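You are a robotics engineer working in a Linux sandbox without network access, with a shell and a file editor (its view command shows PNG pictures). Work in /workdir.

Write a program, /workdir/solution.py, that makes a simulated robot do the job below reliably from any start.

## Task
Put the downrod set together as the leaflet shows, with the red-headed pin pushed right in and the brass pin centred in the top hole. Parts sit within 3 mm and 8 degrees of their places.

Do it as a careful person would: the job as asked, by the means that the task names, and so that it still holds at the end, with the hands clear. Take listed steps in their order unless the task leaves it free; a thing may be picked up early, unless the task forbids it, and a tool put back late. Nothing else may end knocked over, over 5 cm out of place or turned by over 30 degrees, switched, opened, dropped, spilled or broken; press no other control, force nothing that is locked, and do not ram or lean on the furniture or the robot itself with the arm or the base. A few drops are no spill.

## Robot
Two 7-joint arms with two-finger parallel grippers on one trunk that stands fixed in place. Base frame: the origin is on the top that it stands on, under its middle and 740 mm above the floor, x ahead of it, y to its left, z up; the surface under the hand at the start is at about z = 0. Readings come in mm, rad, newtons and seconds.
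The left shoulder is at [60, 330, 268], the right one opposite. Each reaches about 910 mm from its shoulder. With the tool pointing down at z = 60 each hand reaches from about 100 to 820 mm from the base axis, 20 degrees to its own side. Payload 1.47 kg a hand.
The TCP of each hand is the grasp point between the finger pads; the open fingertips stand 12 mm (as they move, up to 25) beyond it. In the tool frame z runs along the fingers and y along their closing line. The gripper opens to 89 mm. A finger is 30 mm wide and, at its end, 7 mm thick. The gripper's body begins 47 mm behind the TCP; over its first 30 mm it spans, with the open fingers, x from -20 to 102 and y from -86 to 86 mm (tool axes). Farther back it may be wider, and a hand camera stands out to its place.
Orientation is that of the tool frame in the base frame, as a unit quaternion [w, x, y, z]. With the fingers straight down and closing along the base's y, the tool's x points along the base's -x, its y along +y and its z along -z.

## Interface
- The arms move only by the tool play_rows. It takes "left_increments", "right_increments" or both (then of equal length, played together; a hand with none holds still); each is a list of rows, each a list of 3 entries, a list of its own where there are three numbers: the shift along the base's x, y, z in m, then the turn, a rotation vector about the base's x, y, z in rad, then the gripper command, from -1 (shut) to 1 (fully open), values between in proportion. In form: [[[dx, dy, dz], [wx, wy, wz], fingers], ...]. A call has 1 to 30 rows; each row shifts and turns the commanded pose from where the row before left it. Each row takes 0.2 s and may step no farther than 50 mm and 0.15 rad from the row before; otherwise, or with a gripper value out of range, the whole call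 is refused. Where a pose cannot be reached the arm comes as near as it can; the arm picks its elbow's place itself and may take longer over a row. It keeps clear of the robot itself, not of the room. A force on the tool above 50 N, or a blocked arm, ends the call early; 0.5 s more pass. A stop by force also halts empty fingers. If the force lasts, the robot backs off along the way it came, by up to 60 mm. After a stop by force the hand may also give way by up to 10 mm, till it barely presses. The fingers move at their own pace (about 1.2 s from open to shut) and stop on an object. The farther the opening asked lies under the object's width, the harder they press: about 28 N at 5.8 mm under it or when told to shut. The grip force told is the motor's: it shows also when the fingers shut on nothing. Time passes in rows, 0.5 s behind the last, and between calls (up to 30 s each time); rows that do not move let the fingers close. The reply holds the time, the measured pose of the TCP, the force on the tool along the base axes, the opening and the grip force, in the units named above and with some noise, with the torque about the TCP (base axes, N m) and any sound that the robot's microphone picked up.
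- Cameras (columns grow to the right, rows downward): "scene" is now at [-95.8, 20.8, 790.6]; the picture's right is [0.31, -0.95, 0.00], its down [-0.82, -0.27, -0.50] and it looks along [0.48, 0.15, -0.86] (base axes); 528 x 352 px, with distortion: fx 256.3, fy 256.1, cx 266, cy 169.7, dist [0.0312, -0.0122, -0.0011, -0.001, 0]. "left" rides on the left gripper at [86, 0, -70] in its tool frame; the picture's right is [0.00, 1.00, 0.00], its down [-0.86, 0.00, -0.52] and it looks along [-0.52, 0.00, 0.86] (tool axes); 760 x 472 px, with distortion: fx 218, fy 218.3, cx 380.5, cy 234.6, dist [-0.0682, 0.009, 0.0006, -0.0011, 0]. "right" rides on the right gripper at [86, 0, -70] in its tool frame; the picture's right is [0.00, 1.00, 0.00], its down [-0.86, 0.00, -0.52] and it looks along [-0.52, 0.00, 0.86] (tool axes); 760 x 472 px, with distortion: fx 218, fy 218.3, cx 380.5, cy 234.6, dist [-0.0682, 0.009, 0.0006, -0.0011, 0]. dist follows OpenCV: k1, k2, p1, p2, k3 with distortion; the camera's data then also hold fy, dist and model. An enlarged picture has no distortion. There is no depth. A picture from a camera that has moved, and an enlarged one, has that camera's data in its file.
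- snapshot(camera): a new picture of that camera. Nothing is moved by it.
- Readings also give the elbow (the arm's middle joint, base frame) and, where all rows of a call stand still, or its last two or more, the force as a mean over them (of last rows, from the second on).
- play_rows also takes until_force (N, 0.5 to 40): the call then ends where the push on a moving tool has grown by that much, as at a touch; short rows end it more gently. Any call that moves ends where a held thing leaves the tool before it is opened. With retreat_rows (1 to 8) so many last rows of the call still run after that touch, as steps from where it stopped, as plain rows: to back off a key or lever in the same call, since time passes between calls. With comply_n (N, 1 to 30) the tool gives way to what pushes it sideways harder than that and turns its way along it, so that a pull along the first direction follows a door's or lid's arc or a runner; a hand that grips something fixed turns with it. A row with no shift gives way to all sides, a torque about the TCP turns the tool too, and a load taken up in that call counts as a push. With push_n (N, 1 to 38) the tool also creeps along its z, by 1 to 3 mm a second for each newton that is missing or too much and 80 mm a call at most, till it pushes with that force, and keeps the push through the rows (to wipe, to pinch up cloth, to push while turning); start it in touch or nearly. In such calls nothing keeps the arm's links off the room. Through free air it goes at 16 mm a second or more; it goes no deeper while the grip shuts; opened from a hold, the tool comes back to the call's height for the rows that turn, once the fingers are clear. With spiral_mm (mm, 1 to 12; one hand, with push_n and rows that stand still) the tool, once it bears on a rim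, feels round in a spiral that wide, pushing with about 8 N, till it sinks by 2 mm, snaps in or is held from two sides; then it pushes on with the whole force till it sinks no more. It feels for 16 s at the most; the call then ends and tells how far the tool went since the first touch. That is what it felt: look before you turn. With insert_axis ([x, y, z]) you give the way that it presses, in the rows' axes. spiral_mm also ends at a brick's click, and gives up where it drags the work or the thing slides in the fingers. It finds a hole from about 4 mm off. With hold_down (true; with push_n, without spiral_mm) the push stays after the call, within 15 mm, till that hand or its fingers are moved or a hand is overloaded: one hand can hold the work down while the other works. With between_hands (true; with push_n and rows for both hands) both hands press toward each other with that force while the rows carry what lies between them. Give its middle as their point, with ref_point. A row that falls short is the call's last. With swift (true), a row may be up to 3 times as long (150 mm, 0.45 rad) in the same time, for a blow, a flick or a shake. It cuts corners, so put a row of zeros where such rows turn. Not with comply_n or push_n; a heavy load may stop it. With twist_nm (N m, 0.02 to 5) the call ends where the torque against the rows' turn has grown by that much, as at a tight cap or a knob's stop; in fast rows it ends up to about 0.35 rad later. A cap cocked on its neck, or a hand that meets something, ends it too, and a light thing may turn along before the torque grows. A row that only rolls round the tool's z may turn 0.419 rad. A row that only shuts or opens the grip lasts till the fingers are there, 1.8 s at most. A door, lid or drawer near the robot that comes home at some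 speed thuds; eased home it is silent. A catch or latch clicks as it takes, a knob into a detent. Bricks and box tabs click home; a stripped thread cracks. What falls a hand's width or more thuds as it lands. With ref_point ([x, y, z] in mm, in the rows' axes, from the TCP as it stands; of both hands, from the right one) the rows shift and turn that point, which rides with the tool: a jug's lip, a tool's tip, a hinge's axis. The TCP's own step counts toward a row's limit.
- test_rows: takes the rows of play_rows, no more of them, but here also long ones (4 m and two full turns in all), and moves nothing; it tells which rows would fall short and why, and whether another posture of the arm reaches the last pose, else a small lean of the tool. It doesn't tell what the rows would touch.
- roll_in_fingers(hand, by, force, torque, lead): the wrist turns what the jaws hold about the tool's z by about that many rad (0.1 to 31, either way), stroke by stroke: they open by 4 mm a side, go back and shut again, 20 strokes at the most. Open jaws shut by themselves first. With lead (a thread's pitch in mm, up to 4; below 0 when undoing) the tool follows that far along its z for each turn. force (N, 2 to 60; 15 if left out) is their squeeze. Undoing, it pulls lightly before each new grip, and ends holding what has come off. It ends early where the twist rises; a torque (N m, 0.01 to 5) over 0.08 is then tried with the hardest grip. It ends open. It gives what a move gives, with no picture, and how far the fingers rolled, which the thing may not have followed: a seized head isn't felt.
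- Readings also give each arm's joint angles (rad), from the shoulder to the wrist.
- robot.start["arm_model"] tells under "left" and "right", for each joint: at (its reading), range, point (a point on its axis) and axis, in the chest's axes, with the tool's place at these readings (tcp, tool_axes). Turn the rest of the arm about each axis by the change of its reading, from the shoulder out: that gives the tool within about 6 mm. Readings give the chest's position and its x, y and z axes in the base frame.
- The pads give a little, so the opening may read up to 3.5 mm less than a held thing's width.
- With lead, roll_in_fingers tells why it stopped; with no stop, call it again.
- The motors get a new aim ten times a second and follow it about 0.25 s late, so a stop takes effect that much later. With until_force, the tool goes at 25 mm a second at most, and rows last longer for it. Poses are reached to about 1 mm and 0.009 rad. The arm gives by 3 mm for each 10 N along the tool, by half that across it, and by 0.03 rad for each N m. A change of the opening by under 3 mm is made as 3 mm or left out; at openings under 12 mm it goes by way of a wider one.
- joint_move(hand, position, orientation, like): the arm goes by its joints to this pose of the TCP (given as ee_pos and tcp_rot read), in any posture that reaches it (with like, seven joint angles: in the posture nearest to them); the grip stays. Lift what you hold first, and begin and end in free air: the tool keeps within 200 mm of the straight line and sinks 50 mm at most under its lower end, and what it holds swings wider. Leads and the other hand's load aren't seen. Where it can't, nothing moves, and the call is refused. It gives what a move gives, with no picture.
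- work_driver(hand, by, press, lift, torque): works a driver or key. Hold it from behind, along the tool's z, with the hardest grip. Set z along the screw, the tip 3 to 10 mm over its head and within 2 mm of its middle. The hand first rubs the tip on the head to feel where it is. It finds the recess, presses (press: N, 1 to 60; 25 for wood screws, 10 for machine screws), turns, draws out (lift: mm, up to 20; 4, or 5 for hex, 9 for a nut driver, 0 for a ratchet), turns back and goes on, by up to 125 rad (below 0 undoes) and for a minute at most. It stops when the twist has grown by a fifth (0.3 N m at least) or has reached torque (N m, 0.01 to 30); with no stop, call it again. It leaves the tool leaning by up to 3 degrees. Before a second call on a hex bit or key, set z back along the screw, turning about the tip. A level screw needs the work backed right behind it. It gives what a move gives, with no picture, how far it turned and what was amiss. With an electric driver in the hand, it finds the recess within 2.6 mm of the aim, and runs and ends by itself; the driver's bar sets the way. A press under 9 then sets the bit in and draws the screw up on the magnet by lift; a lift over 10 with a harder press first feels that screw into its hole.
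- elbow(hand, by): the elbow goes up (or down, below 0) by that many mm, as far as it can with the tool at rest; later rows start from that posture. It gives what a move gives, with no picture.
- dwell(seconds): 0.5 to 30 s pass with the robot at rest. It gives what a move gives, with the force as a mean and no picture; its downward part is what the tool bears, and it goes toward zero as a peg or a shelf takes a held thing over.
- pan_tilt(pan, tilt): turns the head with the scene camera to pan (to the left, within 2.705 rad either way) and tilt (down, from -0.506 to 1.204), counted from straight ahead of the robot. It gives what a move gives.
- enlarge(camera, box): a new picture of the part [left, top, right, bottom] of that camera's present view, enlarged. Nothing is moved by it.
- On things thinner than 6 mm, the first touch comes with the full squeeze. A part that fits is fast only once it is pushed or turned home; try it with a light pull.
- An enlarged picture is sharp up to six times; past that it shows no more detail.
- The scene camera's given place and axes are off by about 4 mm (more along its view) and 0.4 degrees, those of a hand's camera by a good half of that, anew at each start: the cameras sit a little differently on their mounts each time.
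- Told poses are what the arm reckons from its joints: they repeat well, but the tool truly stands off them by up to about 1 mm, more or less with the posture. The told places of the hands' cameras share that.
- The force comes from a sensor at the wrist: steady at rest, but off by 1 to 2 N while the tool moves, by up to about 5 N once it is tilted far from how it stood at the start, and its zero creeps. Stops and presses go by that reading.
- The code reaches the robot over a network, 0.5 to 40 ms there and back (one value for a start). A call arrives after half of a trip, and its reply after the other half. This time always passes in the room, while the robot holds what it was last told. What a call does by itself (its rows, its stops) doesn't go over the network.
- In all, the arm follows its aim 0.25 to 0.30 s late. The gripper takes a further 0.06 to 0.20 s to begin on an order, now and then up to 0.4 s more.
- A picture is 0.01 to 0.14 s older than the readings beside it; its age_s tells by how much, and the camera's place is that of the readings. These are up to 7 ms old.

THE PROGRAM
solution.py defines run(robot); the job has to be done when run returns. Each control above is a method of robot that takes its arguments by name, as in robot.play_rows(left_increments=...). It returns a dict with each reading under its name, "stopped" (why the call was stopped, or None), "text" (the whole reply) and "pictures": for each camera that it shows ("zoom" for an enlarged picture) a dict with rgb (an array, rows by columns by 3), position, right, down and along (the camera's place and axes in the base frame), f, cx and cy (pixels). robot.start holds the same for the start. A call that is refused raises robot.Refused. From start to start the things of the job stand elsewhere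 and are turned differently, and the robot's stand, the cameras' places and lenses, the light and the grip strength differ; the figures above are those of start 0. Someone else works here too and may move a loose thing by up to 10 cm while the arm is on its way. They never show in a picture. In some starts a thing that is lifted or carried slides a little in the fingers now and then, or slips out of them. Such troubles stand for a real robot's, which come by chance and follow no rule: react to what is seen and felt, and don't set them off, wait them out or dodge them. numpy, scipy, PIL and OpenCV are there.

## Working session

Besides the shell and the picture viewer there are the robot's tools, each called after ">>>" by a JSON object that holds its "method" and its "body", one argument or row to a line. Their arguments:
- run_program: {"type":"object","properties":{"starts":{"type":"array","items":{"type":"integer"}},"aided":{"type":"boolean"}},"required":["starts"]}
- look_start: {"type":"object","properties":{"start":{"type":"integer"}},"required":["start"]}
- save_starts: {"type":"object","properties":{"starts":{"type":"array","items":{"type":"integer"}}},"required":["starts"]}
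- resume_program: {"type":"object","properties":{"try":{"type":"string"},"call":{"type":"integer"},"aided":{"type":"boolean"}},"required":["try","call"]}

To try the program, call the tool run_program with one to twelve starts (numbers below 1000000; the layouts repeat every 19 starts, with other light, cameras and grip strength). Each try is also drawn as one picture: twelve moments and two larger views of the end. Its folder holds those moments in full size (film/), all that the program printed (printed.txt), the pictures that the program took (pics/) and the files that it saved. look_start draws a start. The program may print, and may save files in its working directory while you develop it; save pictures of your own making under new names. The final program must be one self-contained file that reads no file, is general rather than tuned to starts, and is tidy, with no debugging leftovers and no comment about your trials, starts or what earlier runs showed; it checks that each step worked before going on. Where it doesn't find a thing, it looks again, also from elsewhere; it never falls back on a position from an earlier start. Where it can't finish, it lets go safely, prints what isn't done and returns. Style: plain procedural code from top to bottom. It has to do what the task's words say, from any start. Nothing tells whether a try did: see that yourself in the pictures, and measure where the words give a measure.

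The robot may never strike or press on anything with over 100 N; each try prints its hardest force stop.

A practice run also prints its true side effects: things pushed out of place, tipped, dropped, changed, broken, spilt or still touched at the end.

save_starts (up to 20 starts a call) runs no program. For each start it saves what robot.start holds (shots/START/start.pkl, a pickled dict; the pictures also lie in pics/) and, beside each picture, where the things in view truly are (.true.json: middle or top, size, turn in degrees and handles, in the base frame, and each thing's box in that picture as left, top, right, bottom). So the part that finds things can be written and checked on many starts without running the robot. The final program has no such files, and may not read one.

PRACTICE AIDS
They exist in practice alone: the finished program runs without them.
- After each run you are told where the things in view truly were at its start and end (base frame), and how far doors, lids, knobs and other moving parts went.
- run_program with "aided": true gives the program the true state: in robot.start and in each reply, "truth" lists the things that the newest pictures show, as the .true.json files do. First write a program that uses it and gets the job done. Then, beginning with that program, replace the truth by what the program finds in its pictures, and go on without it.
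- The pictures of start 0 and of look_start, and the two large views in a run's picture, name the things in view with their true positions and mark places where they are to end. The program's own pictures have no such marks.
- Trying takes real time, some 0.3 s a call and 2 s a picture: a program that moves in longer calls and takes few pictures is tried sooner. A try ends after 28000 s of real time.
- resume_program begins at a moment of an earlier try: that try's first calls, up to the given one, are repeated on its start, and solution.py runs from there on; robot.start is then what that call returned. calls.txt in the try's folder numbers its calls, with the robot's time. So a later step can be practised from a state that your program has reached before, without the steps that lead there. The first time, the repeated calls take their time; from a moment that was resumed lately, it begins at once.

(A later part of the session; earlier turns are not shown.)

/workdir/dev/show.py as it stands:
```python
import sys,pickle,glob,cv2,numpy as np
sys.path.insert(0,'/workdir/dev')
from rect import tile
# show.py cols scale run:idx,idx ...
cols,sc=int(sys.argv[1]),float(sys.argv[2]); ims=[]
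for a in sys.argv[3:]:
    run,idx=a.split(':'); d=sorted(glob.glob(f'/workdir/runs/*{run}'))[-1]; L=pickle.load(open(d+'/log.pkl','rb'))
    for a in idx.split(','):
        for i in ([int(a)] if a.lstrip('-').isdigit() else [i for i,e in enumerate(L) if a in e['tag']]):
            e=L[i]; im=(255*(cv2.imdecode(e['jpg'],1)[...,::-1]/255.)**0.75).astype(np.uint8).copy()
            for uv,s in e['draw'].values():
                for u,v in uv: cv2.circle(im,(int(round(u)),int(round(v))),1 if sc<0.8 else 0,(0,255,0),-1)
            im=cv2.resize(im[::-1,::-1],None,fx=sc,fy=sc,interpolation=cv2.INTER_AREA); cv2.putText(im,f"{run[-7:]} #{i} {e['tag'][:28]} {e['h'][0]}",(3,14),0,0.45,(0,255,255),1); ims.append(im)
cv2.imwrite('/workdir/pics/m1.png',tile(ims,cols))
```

View /workdir/runs/022_start1/film.png

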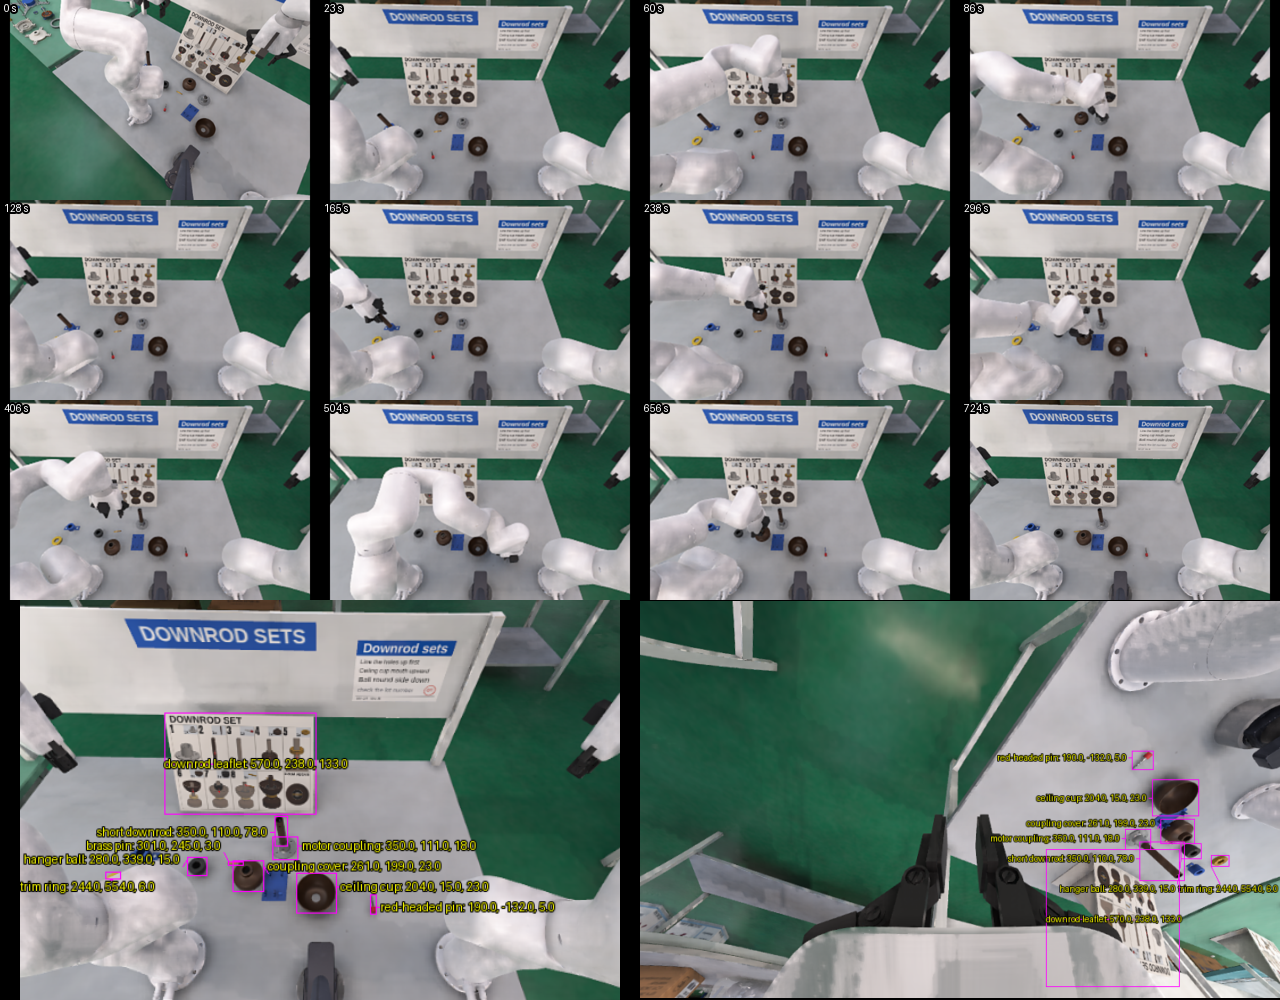

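```bash
cd /workdir && sed -n 7,64p runs/022_start1/log.txt | cut -c1-190
```

```text
  23.4 == STEP coupling
  29.6 l search<step 26 [350.4  -0.1 380.1] yaw 0 lean 0 F [-0.1, -0.1, 0.0] w 20.4 q [ 0.1 -0.2  0.7  1.7  0.1  1.5  0.8]  
  30.4   scan # 0 {'coupling': [358.0, 109.0], 'cup': [204.0, 15.0], 'cover': [383.0, 236.0], 'ball': [281.0, 343.0], 'brass': [303.0, 246.0], 'red': [174.0, 250.0]} (array([241.88, 125.61])
  35.3 l search<step 16 [350.5 280.  380. ] yaw 0 lean 0 F [0.1, -0.1, 0.0] w 20.4 q [-0.1 -0.6  0.2  2.1  0.1  1.6  0.1]  
  35.3   scan # 1 {'coupling': [357.0, 106.0], 'cup': [203.0, 12.0], 'cover': [383.0, 233.0], 'ball': [281.0, 339.0], 'brass': [302.0, 245.0], 'red': [175.0, 248.0], 'ring': [244.0, 555.0], 
  40.5 l approach<pick 12 [387.2 158.3 191.1] yaw -30 lean 0 F [-0.1, 0.3, -0.2] w 51.6 q [ 0.1 -0.3  0.4  2.5  0.1  1.  -0.1]  
  41.4   scan # 2 {'coupling': [356.0, 106.0], 'cover': [382.0, 234.0], 'brass': [301.0, 244.0]} (array([241.88, 125.61]), 0)
  41.4   fit coupling measure<pick # [3] 0.52 at [355.45 105.86   0.  ] d [-0.14 -0.1   0.  ] rot [0. 0. 0.] yaw 0.0
  41.4   fit coupling measure<pick # [3] 0.64 at [355.42 105.87   0.  ] d [-0.02  0.01  0.  ] rot [0.   0.   0.09] yaw 44.1
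  44.4 l approach<pick 4 [355.  105.5  90.7] yaw -30 lean 0 F [-0.1, 0.1, -0.2] w 51.6 q [ 0.2 -0.1  0.5  2.6  0.1  0.6  0.1]  
  45.2   fit coupling measure<pick # [4] 0.50 at [355.31 106.64   0.  ] d [-0.12  0.78  0.  ] rot [0. 0. 0.] yaw 44.1
  45.2   fit coupling measure<pick # [4] 0.50 at [355.37 106.67   0.  ] d [0.06 0.02 0.  ] rot [0.  0.  0.1] yaw 44.2
  45.2   take coupling {'cost': 0.0, 'room': 30.0, 'direct': 1.0}
  47.0 l move<take 1 [355.3 106.8  90.7] yaw -30 lean 0 F [-0.1, 0.0, -0.3] w 51.6 q [ 0.2 -0.1  0.5  2.6  0.1  0.6  0.1]  
  50.1 l feel<take 11 [355.6 106.4  40.4] yaw -30 lean 0 F [-0.2, 0.0, 0.0] w 51.6 q [ 0.1  0.1  0.5  2.6 -0.1  0.5  0.2]  
  52.1 l grip<take 2 [355.7 106.4  40.5] yaw -30 lean 0 F [-0.2, 0.4, 0.1] w 31.7 q [ 0.1  0.1  0.5  2.6 -0.1  0.5  0.2]  
  53.6 l move<back_off 3 [355.6 106.4  85.6] yaw -30 lean 0 F [-0.1, 0.2, -2.6] w 31.7 q [ 0.2 -0.1  0.5  2.6  0.1  0.6  0.1]  
  56.0 l put_down<set_coupling 10 [351.1 108.7 102.5] yaw -66 lean 0 F [0.0, 0.0, -0.1] w 0.0 q [ 0.2 -0.1  0.4  2.6  0.1  0.7 -0.6] stopped in row 8 (left hand): the held thing left the too
  56.0 !! SETBACK the coupling slipped out of the fingers
  56.0 == STEP coupling
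  60.4 l search<step 13 [351.1 108.4 260. ] yaw -0 lean 0 F [-0.1, 0.1, -0.2] w 43.9 q [ 0.1 -0.4  0.5  2.3  0.2  1.2  0.5]  
  61.4   elbow [ 0.4 -0.4  0.2  2.3  0.1  1.2  0.6] [ 0.08 -0.35 -0.1 ]
  61.4   attitude coupling find_fallen<scan # [5] 0.61 mid [358.01 112.71  18.27] axis [0.02 0.   1.  ]
  61.4   attitude coupling find_fallen<scan # [5] 0.60 mid [391.12 222.08  38.68] axis [ 0.08  0.31 -0.95]
  61.4   scan # 5 {'cover': [383.0, 234.0], 'ball': [281.0, 341.0], 'brass': [302.0, 245.0], 'coupling': [358.0, 113.0]} (array([241.88, 125.61]), 0)
  68.3 l approach<pick 9 [387.8 164.3 191.1] yaw -30 lean 0 F [-0.4, 0.0, -0.1] w 50.9 q [ 0.4 -0.3  0.1  2.5  0.   1.  -0.1]  
  68.3   attitude coupling find_fallen<scan # [6] 0.57 mid [356.08 111.72  17.93] axis [0.01 0.   1.  ]
  68.3   scan # 6 {'cover': [382.0, 233.0], 'brass': [301.0, 244.0], 'coupling': [356.0, 112.0]} (array([241.88, 125.61]), 0)
  68.3   attitude coupling measure<pick # [7] 0.57 mid [357.04 111.64  20.6 ] axis [ 0.01 -0.    1.  ]
  68.3   fit coupling measure<pick # [7] 0.54 at [356.07 111.54   0.  ] d [-0.83 -0.11  0.  ] rot [0. 0. 0.] yaw 2.8
  68.3   fit coupling measure<pick # [7] 0.64 at [356.05 111.54   0.  ] d [-0.02 -0.    0.  ] rot [ 0.    0.   -0.78] yaw 14.0
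  73.8 l approach<pick 4 [356.  111.3  91. ] yaw -30 lean 0 F [-0.1, 0.0, -0.1] w 50.9 q [ 0.4 -0.1  0.2  2.6  0.   0.6  0.1]  
  73.8   attitude coupling measure<pick # [7, 8] 0.56 mid [357.13 111.63  20.77] axis [ 0. -0.  1.]
  73.8   fit coupling measure<pick # [8] 0.45 at [356.1  112.15   0.  ] d [-0.94  0.46  0.  ] rot [0. 0. 0.] yaw 2.5
  73.8   fit coupling measure<pick # [8] 0.55 at [356.05 112.24   0.  ] d [-0.04  0.08  0.  ] rot [ 0.    0.   -0.35] yaw 14.1
  73.8   take coupling {'cost': 0.0, 'room': 30.0, 'direct': 1.0}
  77.4 l move<take 1 [355.9 112.6  90.9] yaw -30 lean 0 F [-0.1, -0.1, 0.1] w 50.9 q [ 0.4 -0.1  0.2  2.6  0.   0.6  0.1]  
  80.5 l feel<take 11 [355.8 113.   40.6] yaw -30 lean 0 F [-0.3, 0.1, -0.2] w 50.9 q [ 0.4  0.1  0.2  2.6 -0.   0.5  0.1]  
  82.5 l grip<take 2 [355.8 112.3  40.6] yaw -30 lean 0 F [0.0, 0.3, 0.0] w 31.7 q [ 0.4  0.1  0.2  2.6 -0.   0.5  0.1]  
  84.0 l move<back_off 3 [356.  112.   85.2] yaw -30 lean 0 F [-0.1, 0.1, -2.4] w 31.7 q [ 0.4 -0.1  0.2  2.6  0.   0.6  0.1]  
  85.7 l put_down<set_coupling 2 [349.8 110.1  95.9] yaw -44 lean 0 F [-0.3, 0.3, -2.5] w 31.7 q [ 0.5 -0.1  0.2  2.6  0.   0.7 -0.1]  
  85.7   scan # 9 {} (array([241.88, 125.61]), 0)
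  87.2 l move<put_down 1 [349.7 110.1  91. ] yaw -44 lean 0 F [-0.4, 0.2, -2.4] w 31.7 q [ 0.5 -0.1  0.2  2.6  0.   0.6 -0.2]  
  90.4 l feel<put_down 11 [349.5 110.   41.3] yaw -44 lean 0 F [-0.1, 0.3, -2.5] w 31.7 q [ 0.5  0.   0.2  2.6 -0.   0.5 -0.1]  
  91.9 l grip<let_go 2 [349.9 109.9  41.1] yaw -44 lean 0 F [-0.3, 0.1, -0.2] w 41.3 q [ 0.5  0.   0.2  2.6 -0.   0.5 -0.1]  
  93.6 l move<back_off 4 [349.9 110.3 101.4] yaw -44 lean 0 F [0.0, 0.0, -0.4] w 41.3 q [ 0.5 -0.1  0.2  2.6  0.   0.7 -0.2]  
  98.0 l calibrate<calibrate 17 [349.9 110.3 260.3] yaw 49 lean 0 F [-0.3, 0.0, -0.4] w 41.3 q [ 0.3 -0.4  0.3  2.3  0.1  1.2  1.4]  
 100.9 l calibrate<calibrate 10 [349.4 109.7  79.9] yaw 49 lean 0 F [-0.1, 0.1, -0.1] w 41.3 q [ 0.2 -0.1  0.4  2.6  0.1  0.6  1.5]  
 105.9 l calibrate<calibrate 16 [349.7 110.4 150.5] yaw -37 lean 0 F [-0.2, 0.0, 0.0] w 41.3 q [ 0.4 -0.3  0.2  2.5  0.1  0.8 -0.1]  
 110.1 l calibrate<calibrate 16 [349.7 110.2  79.9] yaw -123 lean 0 F [-0.1, 0.0, -0.2] w 41.3 q [ 0.5 -0.1  0.1  2.6  0.   0.6 -1.5]  
 113.0 l calibrate<calibrate 10 [349.6 110.2 260.4] yaw -123 lean 0 F [-0.1, 0.0, -0.2] w 41.3 q [ 0.5 -0.4  0.1  2.3  0.   1.2 -1.5]  
 113.0   cal left [-2.21 -0.99  2.48 -0.77  0.59  0.13] [349.12 111.16   0.05] -0.3763548258268012
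 124.3 l park<calibrate 41 [371.3 548.4 341.2] yaw 149 lean 0 F [-0.2, 0.0, -0.3] w 19.9 q [-0.6 -0.3 -0.   2.1 -0.   1.4  2. ]  
 136.6 r calibrate<calibrate 34 [349.2 110.1  80.7] yaw -30 lean 0 F [-0.2, -0.1, 0.0] w 19.9 q [ 0.4  0.5  0.6  2.  -0.4  0.8  1.8]  
 137.6   elbow [ 0.5  0.4  0.5  2.  -0.3  0.8  1.7] [-0.04 -0.74  0.59]
 140.6 r calibrate<calibrate 10 [348.4 110.6 260. ] yaw -29 lean 0 F [-0.3, 0.0, 0.0] w 19.9 q [ 0.5  0.2  0.5  1.7 -0.1  1.2  1.6]  
 141.4   cal right [0. 0. 0. 0. 0. 0.] [349.12 111.16   0.05] -0.3763548258268012
 141.4 == STEP rod
```

```bash
cd /workdir && grep -n "== STEP\|!! SETBACK" runs/022_start9/log.txt | head -30; grep -n "let_go\|take \|cal " runs/022_start9/log.txt | cut -c1-150; tail -42 runs/022_start9/log.txt | cut -c1-220
```

```text
7:  29.0 == STEP coupling
54: 165.1 == STEP rod
69: 194.2 !! SETBACK the rod slipped out of the fingers
70: 194.2 == STEP rod
119: 275.4 == STEP red
158: 347.3 !! SETBACK there was no room to bring the red-headed pin to its hole
159: 347.3 == STEP red
197: 397.7 !! SETBACK there was no room to bring the red-headed pin to its hole
198: 397.7 == STEP red
236: 448.5 !! SETBACK there was no room to bring the red-headed pin to its hole
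237: 448.5 == STEP red
275: 498.1 !! SETBACK there was no room to bring the red-headed pin to its hole
276: 498.1 == STEP red
314: 550.5 !! SETBACK there was no room to bring the red-headed pin to its hole
315: 550.5 == STEP red
362: 625.5 !! SETBACK the ceiling cup slipped out of the fingers
363: 625.5 == STEP red
381: 648.1 !! SETBACK the red-headed pin met something above the table
384: 651.3 == STEP red
391: 657.2 !! SETBACK the red-headed pin met something above the table
29:  83.0   take coupling {'cost': 0.0, 'room': 30.0, 'direct': 1.0}
30:  84.9 l move<take 1 [ 112.3 -140.1   90.6] yaw -75 lean 0 F [0.1, -0.1, 0.0] w 50.4 q [ 0.9  0.3  0.6  2.2 -0.2  0.7  0.3]  
31:  88.1 l feel<take 11 [ 111.8 -140.4   40. ] yaw -75 lean 0 F [0.0, -0.2, 0.4] w 50.4 q [ 0.9  0.4  0.5  2.2 -0.3  0.6  0.4]  
32:  90.1 l grip<take 2 [ 111.8 -140.4   40. ] yaw -75 lean 0 F [0.3, -0.3, 0.4] w 31.7 q [ 0.9  0.4  0.5  2.2 -0.3  0.6  0.4]  
38: 102.4 l grip<let_go 2 [ 149.7 -109.9   40.5] yaw -40 lean 0 F [0.1, -0.3, 0.3] w 42.1 q [ 0.9  0.3  0.5  2.3 -0.3  0.6  0.9]  
45: 126.3   cal left [-3.34 -1.35  2.53  3.06  1.22 -0.36] [ 148.29 -108.58    0.05] -179.5386804616962
53: 165.1   cal right [-0.57 -0.56  0.39 -4.4   0.51  0.52] [ 148.19 -108.63    0.03] -179.4149663141283
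63: 182.6   take rod {'cost': 0.0, 'room': 30.0, 'direct': 1.0}
64: 184.1 l move<take 1 [370.6 254.  200. ] yaw -30 lean 0 F [0.2, -0.3, 0.2] w 40.0 q [ 0.2 -0.5  0.1  2.6  0.   1.  -0.3]  
65: 187.7 l feel<take 13 [369.9 254.  137.7] yaw -30 lean 0 F [0.1, -0.3, 0.2] w 40.0 q [ 0.2 -0.4  0.1  2.7  0.   0.8 -0.3]  
66: 189.6 l grip<take 2 [369.9 253.9 137.8] yaw -30 lean 0 F [0.2, -0.3, 0.5] w 20.8 q [ 0.2 -0.4  0.1  2.7  0.   0.8 -0.3]  
81: 215.9   take rod {'cost': 11.6, 'room': 25.2, 'direct': 0.0}
82: 218.0 l move<take 1 [378.9 112.6  76.7] yaw -145 lean 26 F [-0.3, -0.1, 0.3] w 42.9 q [ 0.4 -0.   0.4  2.6 -0.8  0.6 -1.1]  
83: 221.0 l feel<take 10 [379.  112.6  30.4] yaw -145 lean 26 F [-0.2, 0.0, 0.4] w 42.9 q [ 0.4  0.2  0.4  2.6 -1.   0.6 -0.9]  
84: 222.9 l grip<take 2 [378.9 112.6  30.4] yaw -145 lean 26 F [-0.3, -0.1, 0.4] w 20.8 q [ 0.4  0.2  0.4  2.6 -1.   0.6 -0.9]  
92: 238.3 l grip<let_go 2 [374.1 139.3 120. ] yaw -74 lean 64 F [0.4, 0.2, -0.1] w 31.2 q [ 0.5 -0.1 -0.4  2.8  1.7  1.  -2.7]  
102: 247.8   take rod {'cost': 0.0, 'room': 30.0, 'direct': 1.0}
103: 249.3 l move<take 1 [380.  120.7 199.5] yaw -75 lean 0 F [0.0, -0.1, 0.2] w 40.0 q [ 0.3 -0.3  0.2  2.4  0.1  1.  -0.8]  
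104: 252.9 l feel<take 13 [380.  120.2 137.6] yaw -76 lean 0 F [0.1, -0.3, 0.3] w 40.0 q [ 0.3 -0.2  0.2  2.5  0.1  0.8 -0.8]  
105: 254.9 l grip<take 2 [380.  120.2 137.6] yaw -76 lean 0 F [0.1, -0.3, 0.4] w 20.8 q [ 0.3 -0.2  0.2  2.5  0.1  0.8 -0.8]  
114: 269.8 l grip<let_go 2 [ 147.6 -109.5  144.9] yaw -149 lean 0 F [0.3, 0.0, 0.3] w 41.1 q [ 0.8  0.   0.6  2.3 -0.   0.9 -1.2]  
127: 299.4   take red {'cost': 7.8, 'room': 6.2, 'direct': 1.0}
128: 300.9 r move<take 1 [ 262.2 -155.6   79.1] yaw 90 lean 7 F [-0.2, -0.3, 0.4] w 24.7 q [ 0.9 -0.5 -0.3  3.  -0.1  0.6 -0.9]  
129: 303.7 r feel<take 9 [ 262.1 -155.3   35. ] yaw 90 lean 7 F [-0.2, -0.3, 0.5] w 24.7 q [ 0.9 -0.3 -0.3  3.   0.   0.3 -1. ]  
130: 305.7 r grip<take 2 [ 262.2 -155.2   35. ] yaw 90 lean 7 F [-0.1, -0.2, 0.5] w 12.7 q [ 0.9 -0.3 -0.3  3.   0.   0.3 -1. ]  
138: 318.4 r grip<let_go 2 [351.2 119.9  28.1] yaw -0 lean 0 F [0.0, -0.4, 0.4] w 22.4 q [ 1.   0.5 -0.   2.   0.   0.7  1. ]  
145: 328.0   take cup {'cost': 0.0, 'room': 30.0, 'direct': 1.0}
146: 329.8 r move<take 1 [228.8  51.2 106.9] yaw 75 lean 0 F [-0.1, -0.4, 0.3] w 25.5 q [ 1.   0.   0.2  2.4 -0.   0.7 -0.2]  
147: 332.8 r feel<take 10 [228.7  50.9  61.4] yaw 75 lean 0 F [-0.1, -0.2, 0.4] w 25.5 q [ 1.   0.1  0.2  2.4 -0.   0.6 -0.1]  
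148: 334.8 r grip<take 2 [228.7  50.8  61.5] yaw 75 lean 0 F [-0.3, -0.7, 1.1] w 5.7 q [ 1.   0.1  0.2  2.4 -0.   0.6 -0.1]  
156: 345.3 r grip<let_go 2 [219.6  85.9  63.2] yaw 60 lean 1 F [-0.1, -0.3, 0.4] w 16.1 q [ 1.   0.2  0.2  2.3 -0.1  0.6  0.2]  
166: 353.7   take red {'cost': 0.0, 'room': 30.0, 'direct': 1.0}
167: 355.1 r move<take 1 [352.1 123.4  72.9] yaw -6 lean 0 F [0.0, -0.3, 0.2] w 24.7 q [1.  0.4 0.  1.9 0.  0.8 1.1]  
168: 357.9 r feel<take 9 [351.6 123.4  28.3] yaw -6 lean 0 F [-0.1, -0.5, 0.5] w 24.7 q [1.  0.5 0.  2.  0.  0.7 1.1]  
169: 359.9 r grip<take 2 [351.6 123.5  28.2] yaw -5 lean 0 F [-0.1, -0.4, 0.3] w 13.3 q [1.  0.5 0.  2.  0.  0.7 1.1]  
177: 369.8 r grip<let_go 2 [331.8 129.8  28. ] yaw 0 lean 2 F [-0.1, -0.4, 0.5] w 23.7 q [1.  0.5 0.  2.  0.  0.7 1. ]  
184: 379.0   take cup {'cost': 0.0, 'room': 30.0, 'direct': 1.0}
185: 380.8 r move<take 1 [219.8  87.2 106.4] yaw 60 lean 0 F [-0.1, -0.4, 0.3] w 23.7 q [ 1.   0.1  0.2  2.3 -0.   0.7  0.2]  
186: 383.8 r feel<take 10 [219.8  87.2  61.7] yaw 60 lean 0 F [-0.1, -0.3, 0.3] w 23.7 q [ 1.   0.2  0.2  2.3 -0.1  0.6  0.2]  
187: 385.7 r grip<take 2 [219.7  87.2  61.8] yaw 60 lean 0 F [-0.5, -0.7, 0.8] w 5.7 q [ 1.   0.2  0.2  2.3 -0.1  0.6  0.2]  
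195: 396.0 r grip<let_go 2 [220.   86.5  63.9] yaw 60 lean 1 F [-0.1, -0.4, 0.3] w 16.1 q [ 1.   0.2  0.2  2.3 -0.1  0.6  0.2]  
205: 404.2   take red {'cost': 0.0, 'room': 30.0, 'direct': 1.0}
206: 405.6 r move<take 1 [329.9 134.6  71.8] yaw -8 lean 2 F [0.1, -0.4, 0.3] w 24.7 q [ 1.   0.4  0.   2.  -0.1  0.7  1.2]  
207: 408.4 r feel<take 9 [330.5 134.4  26.8] yaw -8 lean 2 F [-0.1, -0.5, 0.4] w 24.7 q [ 1.   0.5  0.   2.  -0.1  0.6  1.2]  
208: 410.4 r grip<take 2 [330.5 134.4  26.8] yaw -8 lean 2 F [-0.1, -0.4, 0.4] w 13.3 q [ 1.   0.5  0.   2.  -0.1  0.6  1.2]  
216: 420.5 r grip<let_go 2 [339.7 129.7  27.4] yaw 1 lean 0 F [0.0, -0.3, 0.4] w 22.4 q [ 1.   0.5  0.1  2.  -0.1  0.7  1.1]  
223: 429.8   take cup {'cost': 0.0, 'room': 30.0, 'direct': 1.0}
224: 431.6 r move<take 1 [220.1  86.5 106.4] yaw 60 lean 0 F [0.0, -0.3, 0.4] w 25.5 q [ 0.9  0.1  0.3  2.3 -0.   0.7  0.2]  
225: 434.5 r feel<take 10 [221.1  85.9  61.1] yaw 60 lean 0 F [-0.1, -0.3, 0.5] w 25.5 q [ 0.9  0.2  0.3  2.3 -0.1  0.6  0.2]  
226: 436.5 r grip<take 2 [221.1  86.   61.2] yaw 60 lean 0 F [-0.3, -0.5, 0.9] w 5.7 q [ 0.9  0.2  0.3  2.3 -0.1  0.6  0.2]  
234: 446.8 r grip<let_go 2 [229.5  86.2  62.8] yaw 60 lean 1 F [0.1, -0.4, 0.5] w 16.1 q [ 0.9  0.2  0.3  2.3 -0.1  0.6  0.2]  
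244: 455.1   take red {'cost': 0.0, 'room': 30.0, 'direct': 1.0}
245: 456.5 r move<take 1 [340.1 133.8  72.7] yaw -4 lean 2 F [0.1, -0.3, 0.3] w 24.7 q [ 1.   0.4  0.1  2.  -0.1  0.7  1.2]  
246: 459.5 r feel<take 10 [340.5 133.4  27.3] yaw -4 lean 2 F [0.0, -0.3, 0.2] w 24.7 q [ 1.   0.5  0.1  2.  -0.1  0.6  1.2]  
247: 461.5 r grip<take 2 [340.5 133.4  27.3] yaw -4 lean 2 F [0.0, -0.3, 0.3] w 13.3 q [ 1.   0.5  0.1  2.  -0.1  0.6  1.2]  
255: 471.0 r grip<let_go 2 [331.2 129.7  28.2] yaw 1 lean 1 F [0.2, -0.3, 0.5] w 22.4 q [ 0.9  0.5  0.1  2.  -0.1  0.6  1.1]  
262: 480.0   take cup {'cost': 0.0, 'room': 30.0, 'direct': 1.0}
263: 481.8 r move<take 1 [230.   86.5 106.1] yaw 60 lean 0 F [0.3, -0.4, 0.4] w 25.5 q [ 0.9  0.1  0.3  2.3 -0.1  0.7  0.2]  
264: 484.6 r feel<take 9 [230.4  86.6  61.2] yaw 60 lean 0 F [0.2, -0.4, 0.4] w 25.5 q [ 0.9  0.2  0.3  2.3 -0.1  0.6  0.2]  
265: 486.6 r grip<take 2 [230.3  86.5  61.3] yaw 60 lean 0 F [0.0, -0.7, 0.7] w 5.7 q [ 0.9  0.2  0.3  2.3 -0.1  0.6  0.2]  
273: 496.3 r grip<let_go 2 [229.4  87.   62.9] yaw 60 lean 0 F [0.2, -0.5, 0.5] w 16.1 q [ 0.9  0.2  0.3  2.3 -0.1  0.6  0.2]  
283: 504.4   take red {'cost': 0.0, 'room': 30.0, 'direct': 1.0}
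284: 505.8 r move<take 1 [330.2 131.3  73.5] yaw -1 lean 1 F [0.2, -0.4, 0.4] w 24.7 q [ 0.9  0.4  0.2  2.  -0.1  0.8  1.1]  
285: 508.8 r feel<take 10 [330.8 131.2  28.1] yaw -1 lean 1 F [0.1, -0.3, 0.4] w 24.7 q [ 0.9  0.5  0.1  2.  -0.1  0.7  1.1]  
286: 510.7 r grip<take 2 [330.8 131.2  28.1] yaw -1 lean 1 F [0.2, -0.3, 0.7] w 12.7 q [ 0.9  0.5  0.1  2.  -0.1  0.7  1.1]  
294: 520.9 r grip<let_go 2 [331.2 130.   29.3] yaw -0 lean 2 F [0.2, -0.3, 0.5] w 22.4 q [ 0.9  0.5  0.2  2.  -0.1  0.7  1.1]  
301: 531.0   take cup {'cost': 0.0, 'room': 30.0, 'direct': 1.0}
302: 532.9 r move<take 1 [229.2  87.  106. ] yaw 60 lean 0 F [0.3, -0.3, 0.4] w 25.5 q [ 0.8  0.1  0.4  2.3 -0.1  0.7  0.2]  
303: 535.6 r feel<take 9 [229.6  86.7  60.8] yaw 60 lean 0 F [0.4, -0.2, 0.4] w 25.5 q [ 0.8  0.2  0.3  2.3 -0.1  0.6  0.2]  
304: 537.6 r grip<take 2 [229.5  86.8  61. ] yaw 60 lean 0 F [0.1, -0.6, 1.0] w 5.7 q [ 0.8  0.2  0.3  2.3 -0.1  0.6  0.2]  
312: 548.5 r grip<let_go 2 [230.   86.1  62.7] yaw 60 lean 0 F [0.2, -0.3, 0.5] w 16.1 q [ 0.8  0.2  0.4  2.3 -0.1  0.6  0.2]  
322: 557.0   take red {'cost': 0.0, 'room': 30.0, 'direct': 1.0}
323: 558.4 r move<take 1 [330.8 125.1  73.3] yaw 1 lean 0 F [0.4, -0.4, 0.3] w 24.7 q [ 0.8  0.4  0.2  2.  -0.1  0.8  1.1]  
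324: 561.4 r feel<take 10 [330.5 125.8  27.9] yaw 1 lean 0 F [0.3, -0.3, 0.4] w 24.7 q [ 0.9  0.5  0.2  2.  -0.1  0.7  1.1]  
325: 563.3 r grip<take 2 [330.5 125.9  28. ] yaw 1 lean 0 F [0.3, -0.3, 0.6] w 12.7 q [ 0.9  0.5  0.2  2.  -0.1  0.7  1.1]  
333: 573.1 r grip<let_go 2 [330.2 129.4  28.7] yaw 0 lean 1 F [0.3, -0.4, 0.6] w 22.9 q [ 0.8  0.5  0.2  2.  -0.1  0.7  1.1]  
355: 611.7   take cup {'cost': 0.0, 'room': 30.0, 'direct': 1.0}
356: 615.1 l move<take 1 [124.1 100.6 106.8] yaw 15 lean 0 F [0.1, 0.0, 0.0] w 23.9 q [ 1.1 -0.7  0.2  3.   0.2  0.8  1.4]  
357: 618.1 l feel<take 10 [124.  100.5  62.1] yaw 15 lean 0 F [0.2, 0.1, 0.2] w 23.9 q [ 1.1 -0.5  0.3  3.   0.2  0.6  1.4]  
358: 620.1 l grip<take 2 [123.9 100.4  62.2] yaw 15 lean 0 F [0.3, -0.3, 0.9] w 5.7 q [ 1.1 -0.5  0.3  3.   0.2  0.6  1.4]  
370: 632.4   take red {'cost': 0.0, 'room': 30.0, 'direct': 1.0}
371: 633.8 l move<take 1 [330.1 129.6  72.4] yaw 0 lean 1 F [0.2, 0.0, 0.2] w 24.7 q [ 0.9 -0.2 -0.2  2.7 -0.1  0.6  0.7]  
372: 636.6 l feel<take 9 [330.5 129.5  27.7] yaw 0 lean 1 F [0.0, -0.1, 0.1] w 24.7 q [ 0.9  0.  -0.2  2.7 -0.   0.4  0.7]  
373: 638.5 l grip<take 2 [330.5 129.5  27.7] yaw 0 lean 1 F [0.0, -0.2, 0.2] w 12.7 q [ 0.9  0.  -0.2  2.7 -0.   0.4  0.7]  
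411: 680.5 l grip<let_go 2 [152.6 109.4  69.9] yaw 0 lean 2 F [0.3, -0.2, 1.5] w 24.4 q [ 1.1 -0.5  0.1  3.   0.1  0.6  1.1]  
 636.6 l feel<take 9 [330.5 129.5  27.7] yaw 0 lean 1 F [0.0, -0.1, 0.1] w 24.7 q [ 0.9  0.  -0.2  2.7 -0.   0.4  0.7]  
 638.5 l grip<take 2 [330.5 129.5  27.7] yaw 0 lean 1 F [0.0, -0.2, 0.2] w 12.7 q [ 0.9  0.  -0.2  2.7 -0.   0.4  0.7]  
 640.1 l move<back_off 3 [330.3 129.7  72.5] yaw 0 lean 1 F [0.3, 0.0, 0.0] w 12.7 q [ 0.9 -0.2 -0.2  2.7 -0.1  0.6  0.7]  
 640.1   fit red put_down<fit_pin # [113] 0.68 at [384.39 129.91  47.99] d [-0.19  0.16  0.02] rot [ 0.   -0.29  0.31] yaw 179.5
 643.8 l put_down<fit_pin 11 [161.1 109.9  82.8] yaw 0 lean 0 F [0.2, 0.0, 0.1] w 12.7 q [ 1.1 -0.6  0.   3.   0.   0.7  1.1]  
 643.8   scan # 114 {} (array([ 289.82, -123.55]), 0)
 643.8   fit red put_down<fit_pin # [115] 0.61 at [214.13 110.16  56.31] d [-0.45 -0.15  1.23] rot [ 0.   -1.25 -0.15] yaw 178.9
 645.5 l move<put_down 1 [161.  109.4  78.6] yaw 0 lean 1 F [0.2, -0.3, -0.1] w 12.7 q [ 1.1 -0.6  0.1  3.   0.   0.7  1.2]  
 648.1 l feel<put_down 11 [161.1 109.7  40.2] yaw 0 lean 2 F [0.0, 0.1, 0.3] w 12.7 q [ 1.1 -0.4  0.1  3.1  0.   0.4  1.2] stopped in row 10 (left hand): the force on the tool changed by as much as was asked; the  
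 648.1 !! SETBACK the red-headed pin met something above the table
 649.5 l grip<recover 2 [161.2 109.6  40.3] yaw 0 lean 2 F [0.0, 0.2, 0.2] w 12.7 q [ 1.1 -0.4  0.1  3.1  0.   0.4  1.2]  
 651.3 l move<back_off 4 [160.9 110.   88.7] yaw 0 lean 2 F [0.2, -0.1, -0.2] w 12.7 q [ 1.1 -0.6  0.1  3.   0.   0.7  1.1]  
 651.3 == STEP red
 651.3   fit red put_down<fit_pin # [116] 0.61 at [214.76 110.08  63.99] d [-0.02  0.04 -0.73] rot [0.   1.26 0.08] yaw -177.6
 653.0 l put_down<fit_pin 1 [152.4 109.6  83.7] yaw 0 lean 0 F [0.3, 0.1, -0.1] w 12.7 q [ 1.1 -0.6  0.1  3.   0.1  0.7  1.1]  
 653.0   scan # 117 {} (array([ 289.82, -123.55]), 0)
 653.0   fit red put_down<fit_pin # [118] 0.63 at [205.58 109.99  57.72] d [ 0.05 -0.13  0.02] rot [-0.   -0.14 -0.17] yaw 177.4
 654.7 l move<put_down 1 [151.4 109.8  78.1] yaw 0 lean 0 F [0.2, -0.1, 0.0] w 12.7 q [ 1.1 -0.6  0.1  3.   0.1  0.7  1.1]  
 657.2 l feel<put_down 10 [151.5 110.   38.7] yaw 0 lean 0 F [0.3, -0.2, -0.1] w 12.7 q [ 1.1 -0.4  0.1  3.1  0.1  0.4  1.1] stopped in row 10 (left hand): the force on the tool changed by as much as was asked; the  
 657.2 !! SETBACK the red-headed pin met something above the table
 658.6 l grip<recover 2 [151.7 109.7  39.1] yaw 0 lean 0 F [0.4, -0.2, 0.1] w 12.7 q [ 1.1 -0.4  0.1  3.1  0.1  0.4  1.1]  
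 660.4 l move<back_off 4 [151.5 109.3  87.9] yaw -0 lean 0 F [0.2, -0.2, 0.0] w 12.7 q [ 1.1 -0.6  0.1  3.   0.1  0.7  1.1]  
 660.4   fit red put_down<recover # [119] 0.63 at [205.07 109.24  62.93] d [ 0.15 -0.01 -0.63] rot [-0.    0.66 -0.05] yaw 176.3
 662.0 l put_down<recover 1 [151.7 110.2  83.5] yaw -0 lean 0 F [0.2, 0.1, -0.1] w 12.7 q [ 1.1 -0.6  0.1  3.   0.1  0.7  1.1]  
 662.0   scan # 120 {} (array([ 289.82, -123.55]), 0)
 662.0   fit red put_down<recover # [121] 0.63 at [205.1  110.13  58.28] d [ 0.07  0.   -0.27] rot [ 0.    0.24 -0.02] yaw 176.5
 663.8 l move<put_down 1 [152.  109.9  78.3] yaw -0 lean 1 F [0.2, -0.1, 0.0] w 12.7 q [ 1.1 -0.6  0.1  3.   0.1  0.7  1.1]  
 666.4 l feel<put_down 10 [152.  109.5  37.3] yaw -0 lean 1 F [0.1, -0.2, 0.3] w 12.7 q [ 1.1 -0.4  0.1  3.1  0.1  0.4  1.1] stopped in row 10 (left hand): the force on the tool changed by as much as was asked; the  
 667.8 l grip<recover 2 [152.  109.5  37.3] yaw -0 lean 1 F [0.1, -0.2, 0.4] w 12.7 q [ 1.1 -0.4  0.1  3.1  0.1  0.4  1.1]  
 669.5 l move<back_off 4 [151.4 110.6  88.2] yaw -0 lean 1 F [0.0, -0.1, -0.1] w 12.7 q [ 1.1 -0.6  0.1  3.   0.1  0.7  1.1]  
 669.5   fit red put_down<recover # [122] 0.65 at [204.69 110.34  63.65] d [ 0.05 -0.04 -0.9 ] rot [ 0.    1.08 -0.05] yaw 176.8
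 671.2 l put_down<recover 1 [152.7 110.7  84. ] yaw -0 lean 2 F [0.0, -0.1, 0.2] w 12.7 q [ 1.1 -0.6  0.1  3.   0.1  0.7  1.1]  
 671.2   scan # 123 {} (array([ 289.82, -123.55]), 0)
 671.2   fit red put_down<recover # [124] 0.64 at [205.61 110.52  58.68] d [ 0.03  0.03 -0.05] rot [-0.    0.19  0.06] yaw 177.2
 672.9 l move<put_down 1 [152.8 110.   78.8] yaw -0 lean 2 F [-0.1, 0.3, 0.3] w 12.7 q [ 1.1 -0.6  0.1  3.   0.1  0.7  1.1]  
 674.2 l feel<put_down 11 [152.2 110.   70.5] yaw 0 lean 2 F [-0.2, -0.4, 0.4] w 12.7 q [ 1.1 -0.5  0.1  3.   0.1  0.6  1.1] stopped in row 4 (left hand): the force on the tool changed by as much as was asked; the c 
 675.6 l grip<recover 2 [152.3 109.9  70.5] yaw -0 lean 2 F [-0.2, -0.2, 0.4] w 12.7 q [ 1.1 -0.5  0.1  3.   0.1  0.6  1.1]  
 677.0 l move<back_off 2 [152.2 110.2  88.6] yaw 0 lean 2 F [0.1, -0.1, -0.1] w 12.7 q [ 1.1 -0.6  0.1  3.   0.1  0.7  1.1]  
 678.7 l feel<finish 18 [152.5 109.2  70.6] yaw -0 lean 2 F [0.6, -0.2, 1.2] w 12.7 q [ 1.1 -0.5  0.1  3.   0.1  0.6  1.1] stopped in row 6 (left hand): the force on the tool changed by as much as was asked; the c 
 680.5 l grip<let_go 2 [152.6 109.4  69.9] yaw 0 lean 2 F [0.3, -0.2, 1.5] w 24.4 q [ 1.1 -0.5  0.1  3.   0.1  0.6  1.1]  
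 682.5 l move<back_off 5 [152.3 110.  129.9] yaw 0 lean 2 F [0.1, -0.3, 0.0] w 24.7 q [ 1.1 -0.7  0.1  2.9  0.1  0.9  1.1]  
 690.0 l park<finish 29 [371.  548.5 340.2] yaw 150 lean 0 F [0.0, -0.2, 0.1] w 19.5 q [-0.1 -0.4 -0.4  2.  -0.2  1.4  2.1]  
```

```bash
cd /workdir && awk '/== STEP brass/{c++} c>=1' runs/022_start8/log.txt | cut -c1-200 | head -48; for s in 3 7 8 9 1; do echo start $s; grep -B3 "slipped" runs/022_start$s/log.txt | grep "left the too\|w 0.0" | cut -c1-150; done
```

```text
 556.7 == STEP brass
 566.5 l park<approach 36 [370.7 548.  338.9] yaw 149 lean 0 F [-0.2, 0.1, -0.1] w 20.5 q [-0.1 -0.4 -0.4  2.1 -0.2  1.4  2.1]  
 567.4   unreachable right [101.01 120.23  26.  ] yaw 91 lean 0
 576.3 r approach<pick 37 [160.7 121.1 172. ] yaw 90 lean 0 F [0.6, -0.2, -0.8] w 16.8 q [ 0.8  0.   0.5  2.2 -0.   0.9 -0.2]  
 577.2   scan # 81 {'brass': [100.0, 150.0]} (array([239.49, 126.25]), -1)
 577.2   fit brass measure<pick # [82] 0.74 at [ 99.91 129.07   3.  ] d [ 0.23 -0.33  0.  ] rot [0.   0.   0.39] yaw 0.0
 579.6 r approach<pick 4 [100.2 121.9  72.1] yaw 90 lean 0 F [0.7, 0.0, -0.9] w 16.8 q [ 1.   0.2  0.5  2.3 -0.2  0.7  0. ]  
 580.4   fit brass measure<pick # [82] 0.74 at [ 99.91 129.07   3.  ] d [-0. -0.  0.] rot [ 0.  0. -0.] yaw 0.0
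 580.4   fit brass measure<pick # [82, 83] 0.72 at [100.   129.13   3.65] d [-0.65 -0.09  0.06] rot [0.  0.7 0. ] yaw -89.6
 580.4   take brass {'cost': 0.0, 'room': 30.0, 'direct': 1.0}
 581.8 r move<take 1 [100.  122.2  72. ] yaw 90 lean 1 F [0.5, -0.2, -0.7] w 16.8 q [ 1.   0.2  0.5  2.3 -0.2  0.7  0. ]  
 584.8 r feel<take 10 [100.2 122.9  26.6] yaw 90 lean 1 F [0.4, -0.2, -0.9] w 16.8 q [ 1.   0.4  0.5  2.3 -0.3  0.6  0.1]  
 586.8 r grip<take 2 [100.2 122.9  26.6] yaw 90 lean 1 F [0.5, -0.3, -0.9] w 5.5 q [ 1.   0.4  0.5  2.3 -0.3  0.6  0.1]  
 588.3 r move<back_off 3 [100.6 122.8  71.9] yaw 90 lean 1 F [0.4, -0.1, -0.8] w 5.5 q [ 1.   0.2  0.5  2.3 -0.2  0.7  0. ]  
 592.9 r fit_pin<step 18 [ 291.2 -138.6  156. ] yaw 180 lean 0 F [0.4, 0.0, -0.7] w 5.5 q [ 0.7 -0.5  0.   2.7  0.   0.9 -2.5]  
 592.9   fit rod refit_rod<refit_hole # [84] 0.72 at [ 187.05 -138.63    5.35] d [-0.82  0.23  0.35] rot [-0.01  0.17  0.  ] yaw -0.0
 592.9   fit brass measure_load<fit_pin # [84] 0.85 at [ 242.75 -138.46  133.1 ] d [ 0.37 -0.08 -0.45] rot [-0.    0.52 -0.06] yaw 131.4
 595.1 r move<fit_pin 5 [ 255.1 -138.9  155.6] yaw 180 lean 0 F [0.7, 0.0, -0.6] w 5.5 q [ 0.7 -0.6  0.1  2.8  0.   0.9 -2.4]  
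 595.1   fit rod refit_rod<refit_hole # [85] 0.69 at [ 187.44 -138.49    5.42] d [-0.05  0.12  0.42] rot [ 0.02 -0.09  0.  ] yaw -0.0
 595.1   fit brass measure_load<fit_pin # [85] 0.77 at [ 206.1  -138.72  132.96] d [ 0.22  0.05 -0.09] rot [ 0.    0.39 -0.01] yaw 154.3
 596.6 r move<fit_pin 1 [ 249.5 -139.   156.3] yaw 180 lean 1 F [0.5, -0.2, -0.9] w 5.5 q [ 0.7 -0.7  0.1  2.8  0.   1.  -2.4]  
 598.1     step [0. 0. 0.] at [ 249.4 -139.   156.2] F [ 0.66 -0.15 -0.89]
 599.7     step [-1.6  0.   0. ] at [ 248.2 -138.9  156.2] F [ 0.64 -0.26 -0.88]
 601.3     step [-1.6  0.   0. ] at [ 246.4 -139.1  156. ] F [ 0.63 -0.21 -0.94]
 602.8     step [-1.6  0.   0. ] at [ 244.5 -138.9  156. ] F [ 0.58  0.   -0.81]
 602.8   fit rod refit_rod<refit_hole # [86] 0.63 at [ 187.56 -138.65    5.39] d [ 0.36 -0.12  0.39] rot [-0.08 -0.13 -0.  ] yaw -0.0
 604.6     step [-1.6  0.   0. ] at [ 242.8 -138.9  156.5] F [ 1.02 -0.06 -0.34]
 606.2     step [-1.6  0.   0. ] at [ 242.  -138.9  156.5] F [ 0.99  0.   -0.18]
 607.7     step [-1.6  0.   0. ] at [ 239.9 -138.9  156.6] F [ 0.7  -0.05 -0.76]
 607.7   fit rod refit_rod<refit_hole # [87] 0.64 at [ 187.97 -138.85    5.59] d [ 0.74 -0.4   0.59] rot [-0.14 -0.91  0.  ] yaw -0.0
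 609.5     step [-1.6  0.   0. ] at [ 237.9 -138.9  156.3] F [ 0.53  0.01 -0.87]
 611.1     step [-1.6  0.   0. ] at [ 236.9 -138.9  156.4] F [ 0.5  -0.19 -0.72]
 611.8 r steady_force<steady_force 3 [ 234.8 -138.9  156.5] yaw 180 lean 1 F [0.6, -0.1, -0.7] w 0.0 q [ 0.8 -0.7  0.1  2.9  0.1  1.  -2.4] stopped in row 3 (right hand): the held thing left the tool;
 611.8 !! SETBACK the brass pin slipped out of the fingers
 613.6 r grip<recover 2 [ 234.8 -138.9  156.5] yaw 180 lean 1 F [0.5, -0.2, -0.7] w 18.0 q [ 0.8 -0.7  0.1  2.9  0.1  1.  -2.4]  
 615.3 r move<back_off 4 [ 291.8 -138.9  155.8] yaw 180 lean 0 F [0.4, 0.2, -0.7] w 18.0 q [ 0.7 -0.5 -0.   2.7 -0.   0.9 -2.4]  
 615.3 == STEP brass
 619.7 r measure_set<pin_offset 17 [ 185.7 -138.9  197.2] yaw 90 lean 0 F [0.6, -0.3, -0.9] w 50.0 q [ 0.5 -1.   0.4  2.8  0.4  1.3 -0.9]  
 620.8   elbow [ 0.8 -0.9  0.2  2.8  0.2  1.2 -0.7] [ 0.23 -0.28 -0.26]
 620.8   fit rod refit_rod<measure_set # [88] 0.77 at [ 187.07 -139.27    5.75] d [ 1.41 -0.77  0.75] rot [-0.35  0.04 -0.  ] yaw -0.0
 620.8   fit brass pin_offset<check_pin # [89] 0.17 at [ 160.24 -138.34  133.21] d [-0.21  0.04  0.06] rot [-0.25  0.76  0.  ] yaw -179.9
 620.8   fit brass pin_offset<check_pin # [89] 0.19 at [ 163.08 -138.24  133.12] d [-0.12  0.14 -0.1 ] rot [-0.19  0.56  0.  ] yaw -179.9
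 620.8   fit brass pin_offset<check_pin # [89] 0.26 at [ 167.22 -138.94  132.92] d [ 0.08 -0.56  1.03] rot [ 0.32 -0.49 -0.  ] yaw -0.2
 620.8   fit brass pin_offset<check_pin # [89] 0.32 at [ 170.3  -138.85  132.9 ] d [ 0.1  -0.46  1.11] rot [ 0.29 -0.6  -0.  ] yaw -0.2
 620.8   fit brass pin_offset<check_pin # [89] 0.36 at [ 173.32 -138.62  132.67] d [ 0.33 -0.24  1.14] rot [ 0.75 -1.11  0.  ] yaw -0.4
 620.8   fit brass pin_offset<check_pin # [89] 0.53 at [ 176.69 -139.09  133.01] d [-0.01 -0.71  1.5 ] rot [ 0.21 -0.12  0.  ] yaw -0.1
 620.8   fit brass pin_offset<check_pin # [89] 0.51 at [ 179.64 -138.95  132.89] d [ 0.11 -0.56  1.46] rot [ 0.34 -0.46 -0.  ] yaw -0.2
 625.9 r check_pin<step 18 [ 242.4 -135.   152. ] yaw 0 lean 0 F [0.6, 0.1, -0.9] w 0.0 q [ 0.3 -0.7  0.5  2.8  0.4  1.   0.5]  
start 3
 172.8 l fit_rod<step 27 [263.1 -41.4 198.2] yaw -141 lean 0 F [0.0, 0.3, -0.1] w 0.0 q [ 1.  -0.1  0.1  2.3  0.   1.  -1.4] stopped in row 24 (left h
 196.1 l move<back_off 3 [313.6  -3.9 183.7] yaw -15 lean 0 F [0.0, -0.1, 0.2] w 0.0 q [ 0.7 -0.1  0.2  2.3  0.   1.   0.6] stopped in row 5 (left han
 214.1 l move<back_off 3 [312.4 -10.  182.7] yaw -11 lean 0 F [-0.2, -0.1, 0.1] w 0.0 q [ 0.7 -0.1  0.2  2.3  0.   1.   0.7] stopped in row 5 (left ha
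 431.0 l move<back_off 3 [502.9 412.3  69.8] yaw -75 lean 0 F [-0.1, 0.2, 0.5] w 29.1 q [ 0.3  0.2 -0.5  2.3  0.2  0.6 -1.6] stopped in row 5 (left ha
 624.8 l steady_force<steady_force 3 [174.  -72.8 159.1] yaw 2 lean 1 F [-0.7, 0.2, 1.6] w 0.0 q [ 1.  -0.1  0.3  2.3  0.1  0.9  1.3] stopped in row 3
start 7
 506.4 l steady_force<steady_force 3 [227.5 118.  158.9] yaw 180 lean 1 F [0.2, 1.0, 1.5] w 0.0 q [ 1.1 -0.7 -0.2  2.8 -0.1  1.  -2.1] stopped in row 
start 8
 460.1 l move<back_off 3 [399.  117.8 105.9] yaw -45 lean 0 F [0.2, 0.3, 0.2] w 0.0 q [ 0.1 -0.   0.4  2.5  0.   0.7 -0.2] stopped in row 5 (left hand
 611.8 r steady_force<steady_force 3 [ 234.8 -138.9  156.5] yaw 180 lean 1 F [0.6, -0.1, -0.7] w 0.0 q [ 0.8 -0.7  0.1  2.9  0.1  1.  -2.4] stopped in
start 9
 194.2 l fit_rod<step 22 [312.3  32.1 200.2] yaw -96 lean 0 F [0.3, -0.5, 0.3] w 0.0 q [ 0.6 -0.2  0.3  2.4  0.1  1.  -0.9] stopped in row 13 (left ha
 625.5 l put_down<make_room 17 [134.8  99.2 123.9] yaw -71 lean 0 F [0.0, -0.3, 0.0] w 0.0 q [ 1.4 -0.7 -0.1  3.  -0.1  0.9  0.1] stopped in row 15 (l
start 1
  56.0 l put_down<set_coupling 10 [351.1 108.7 102.5] yaw -66 lean 0 F [0.0, 0.0, -0.1] w 0.0 q [ 0.2 -0.1  0.4  2.6  0.1  0.7 -0.6] stopped in row 8 
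```

```bash
cd /workdir && python3 dev/show.py 3 0.6 022_start9:114,117,111
```

```text
(no output)
```

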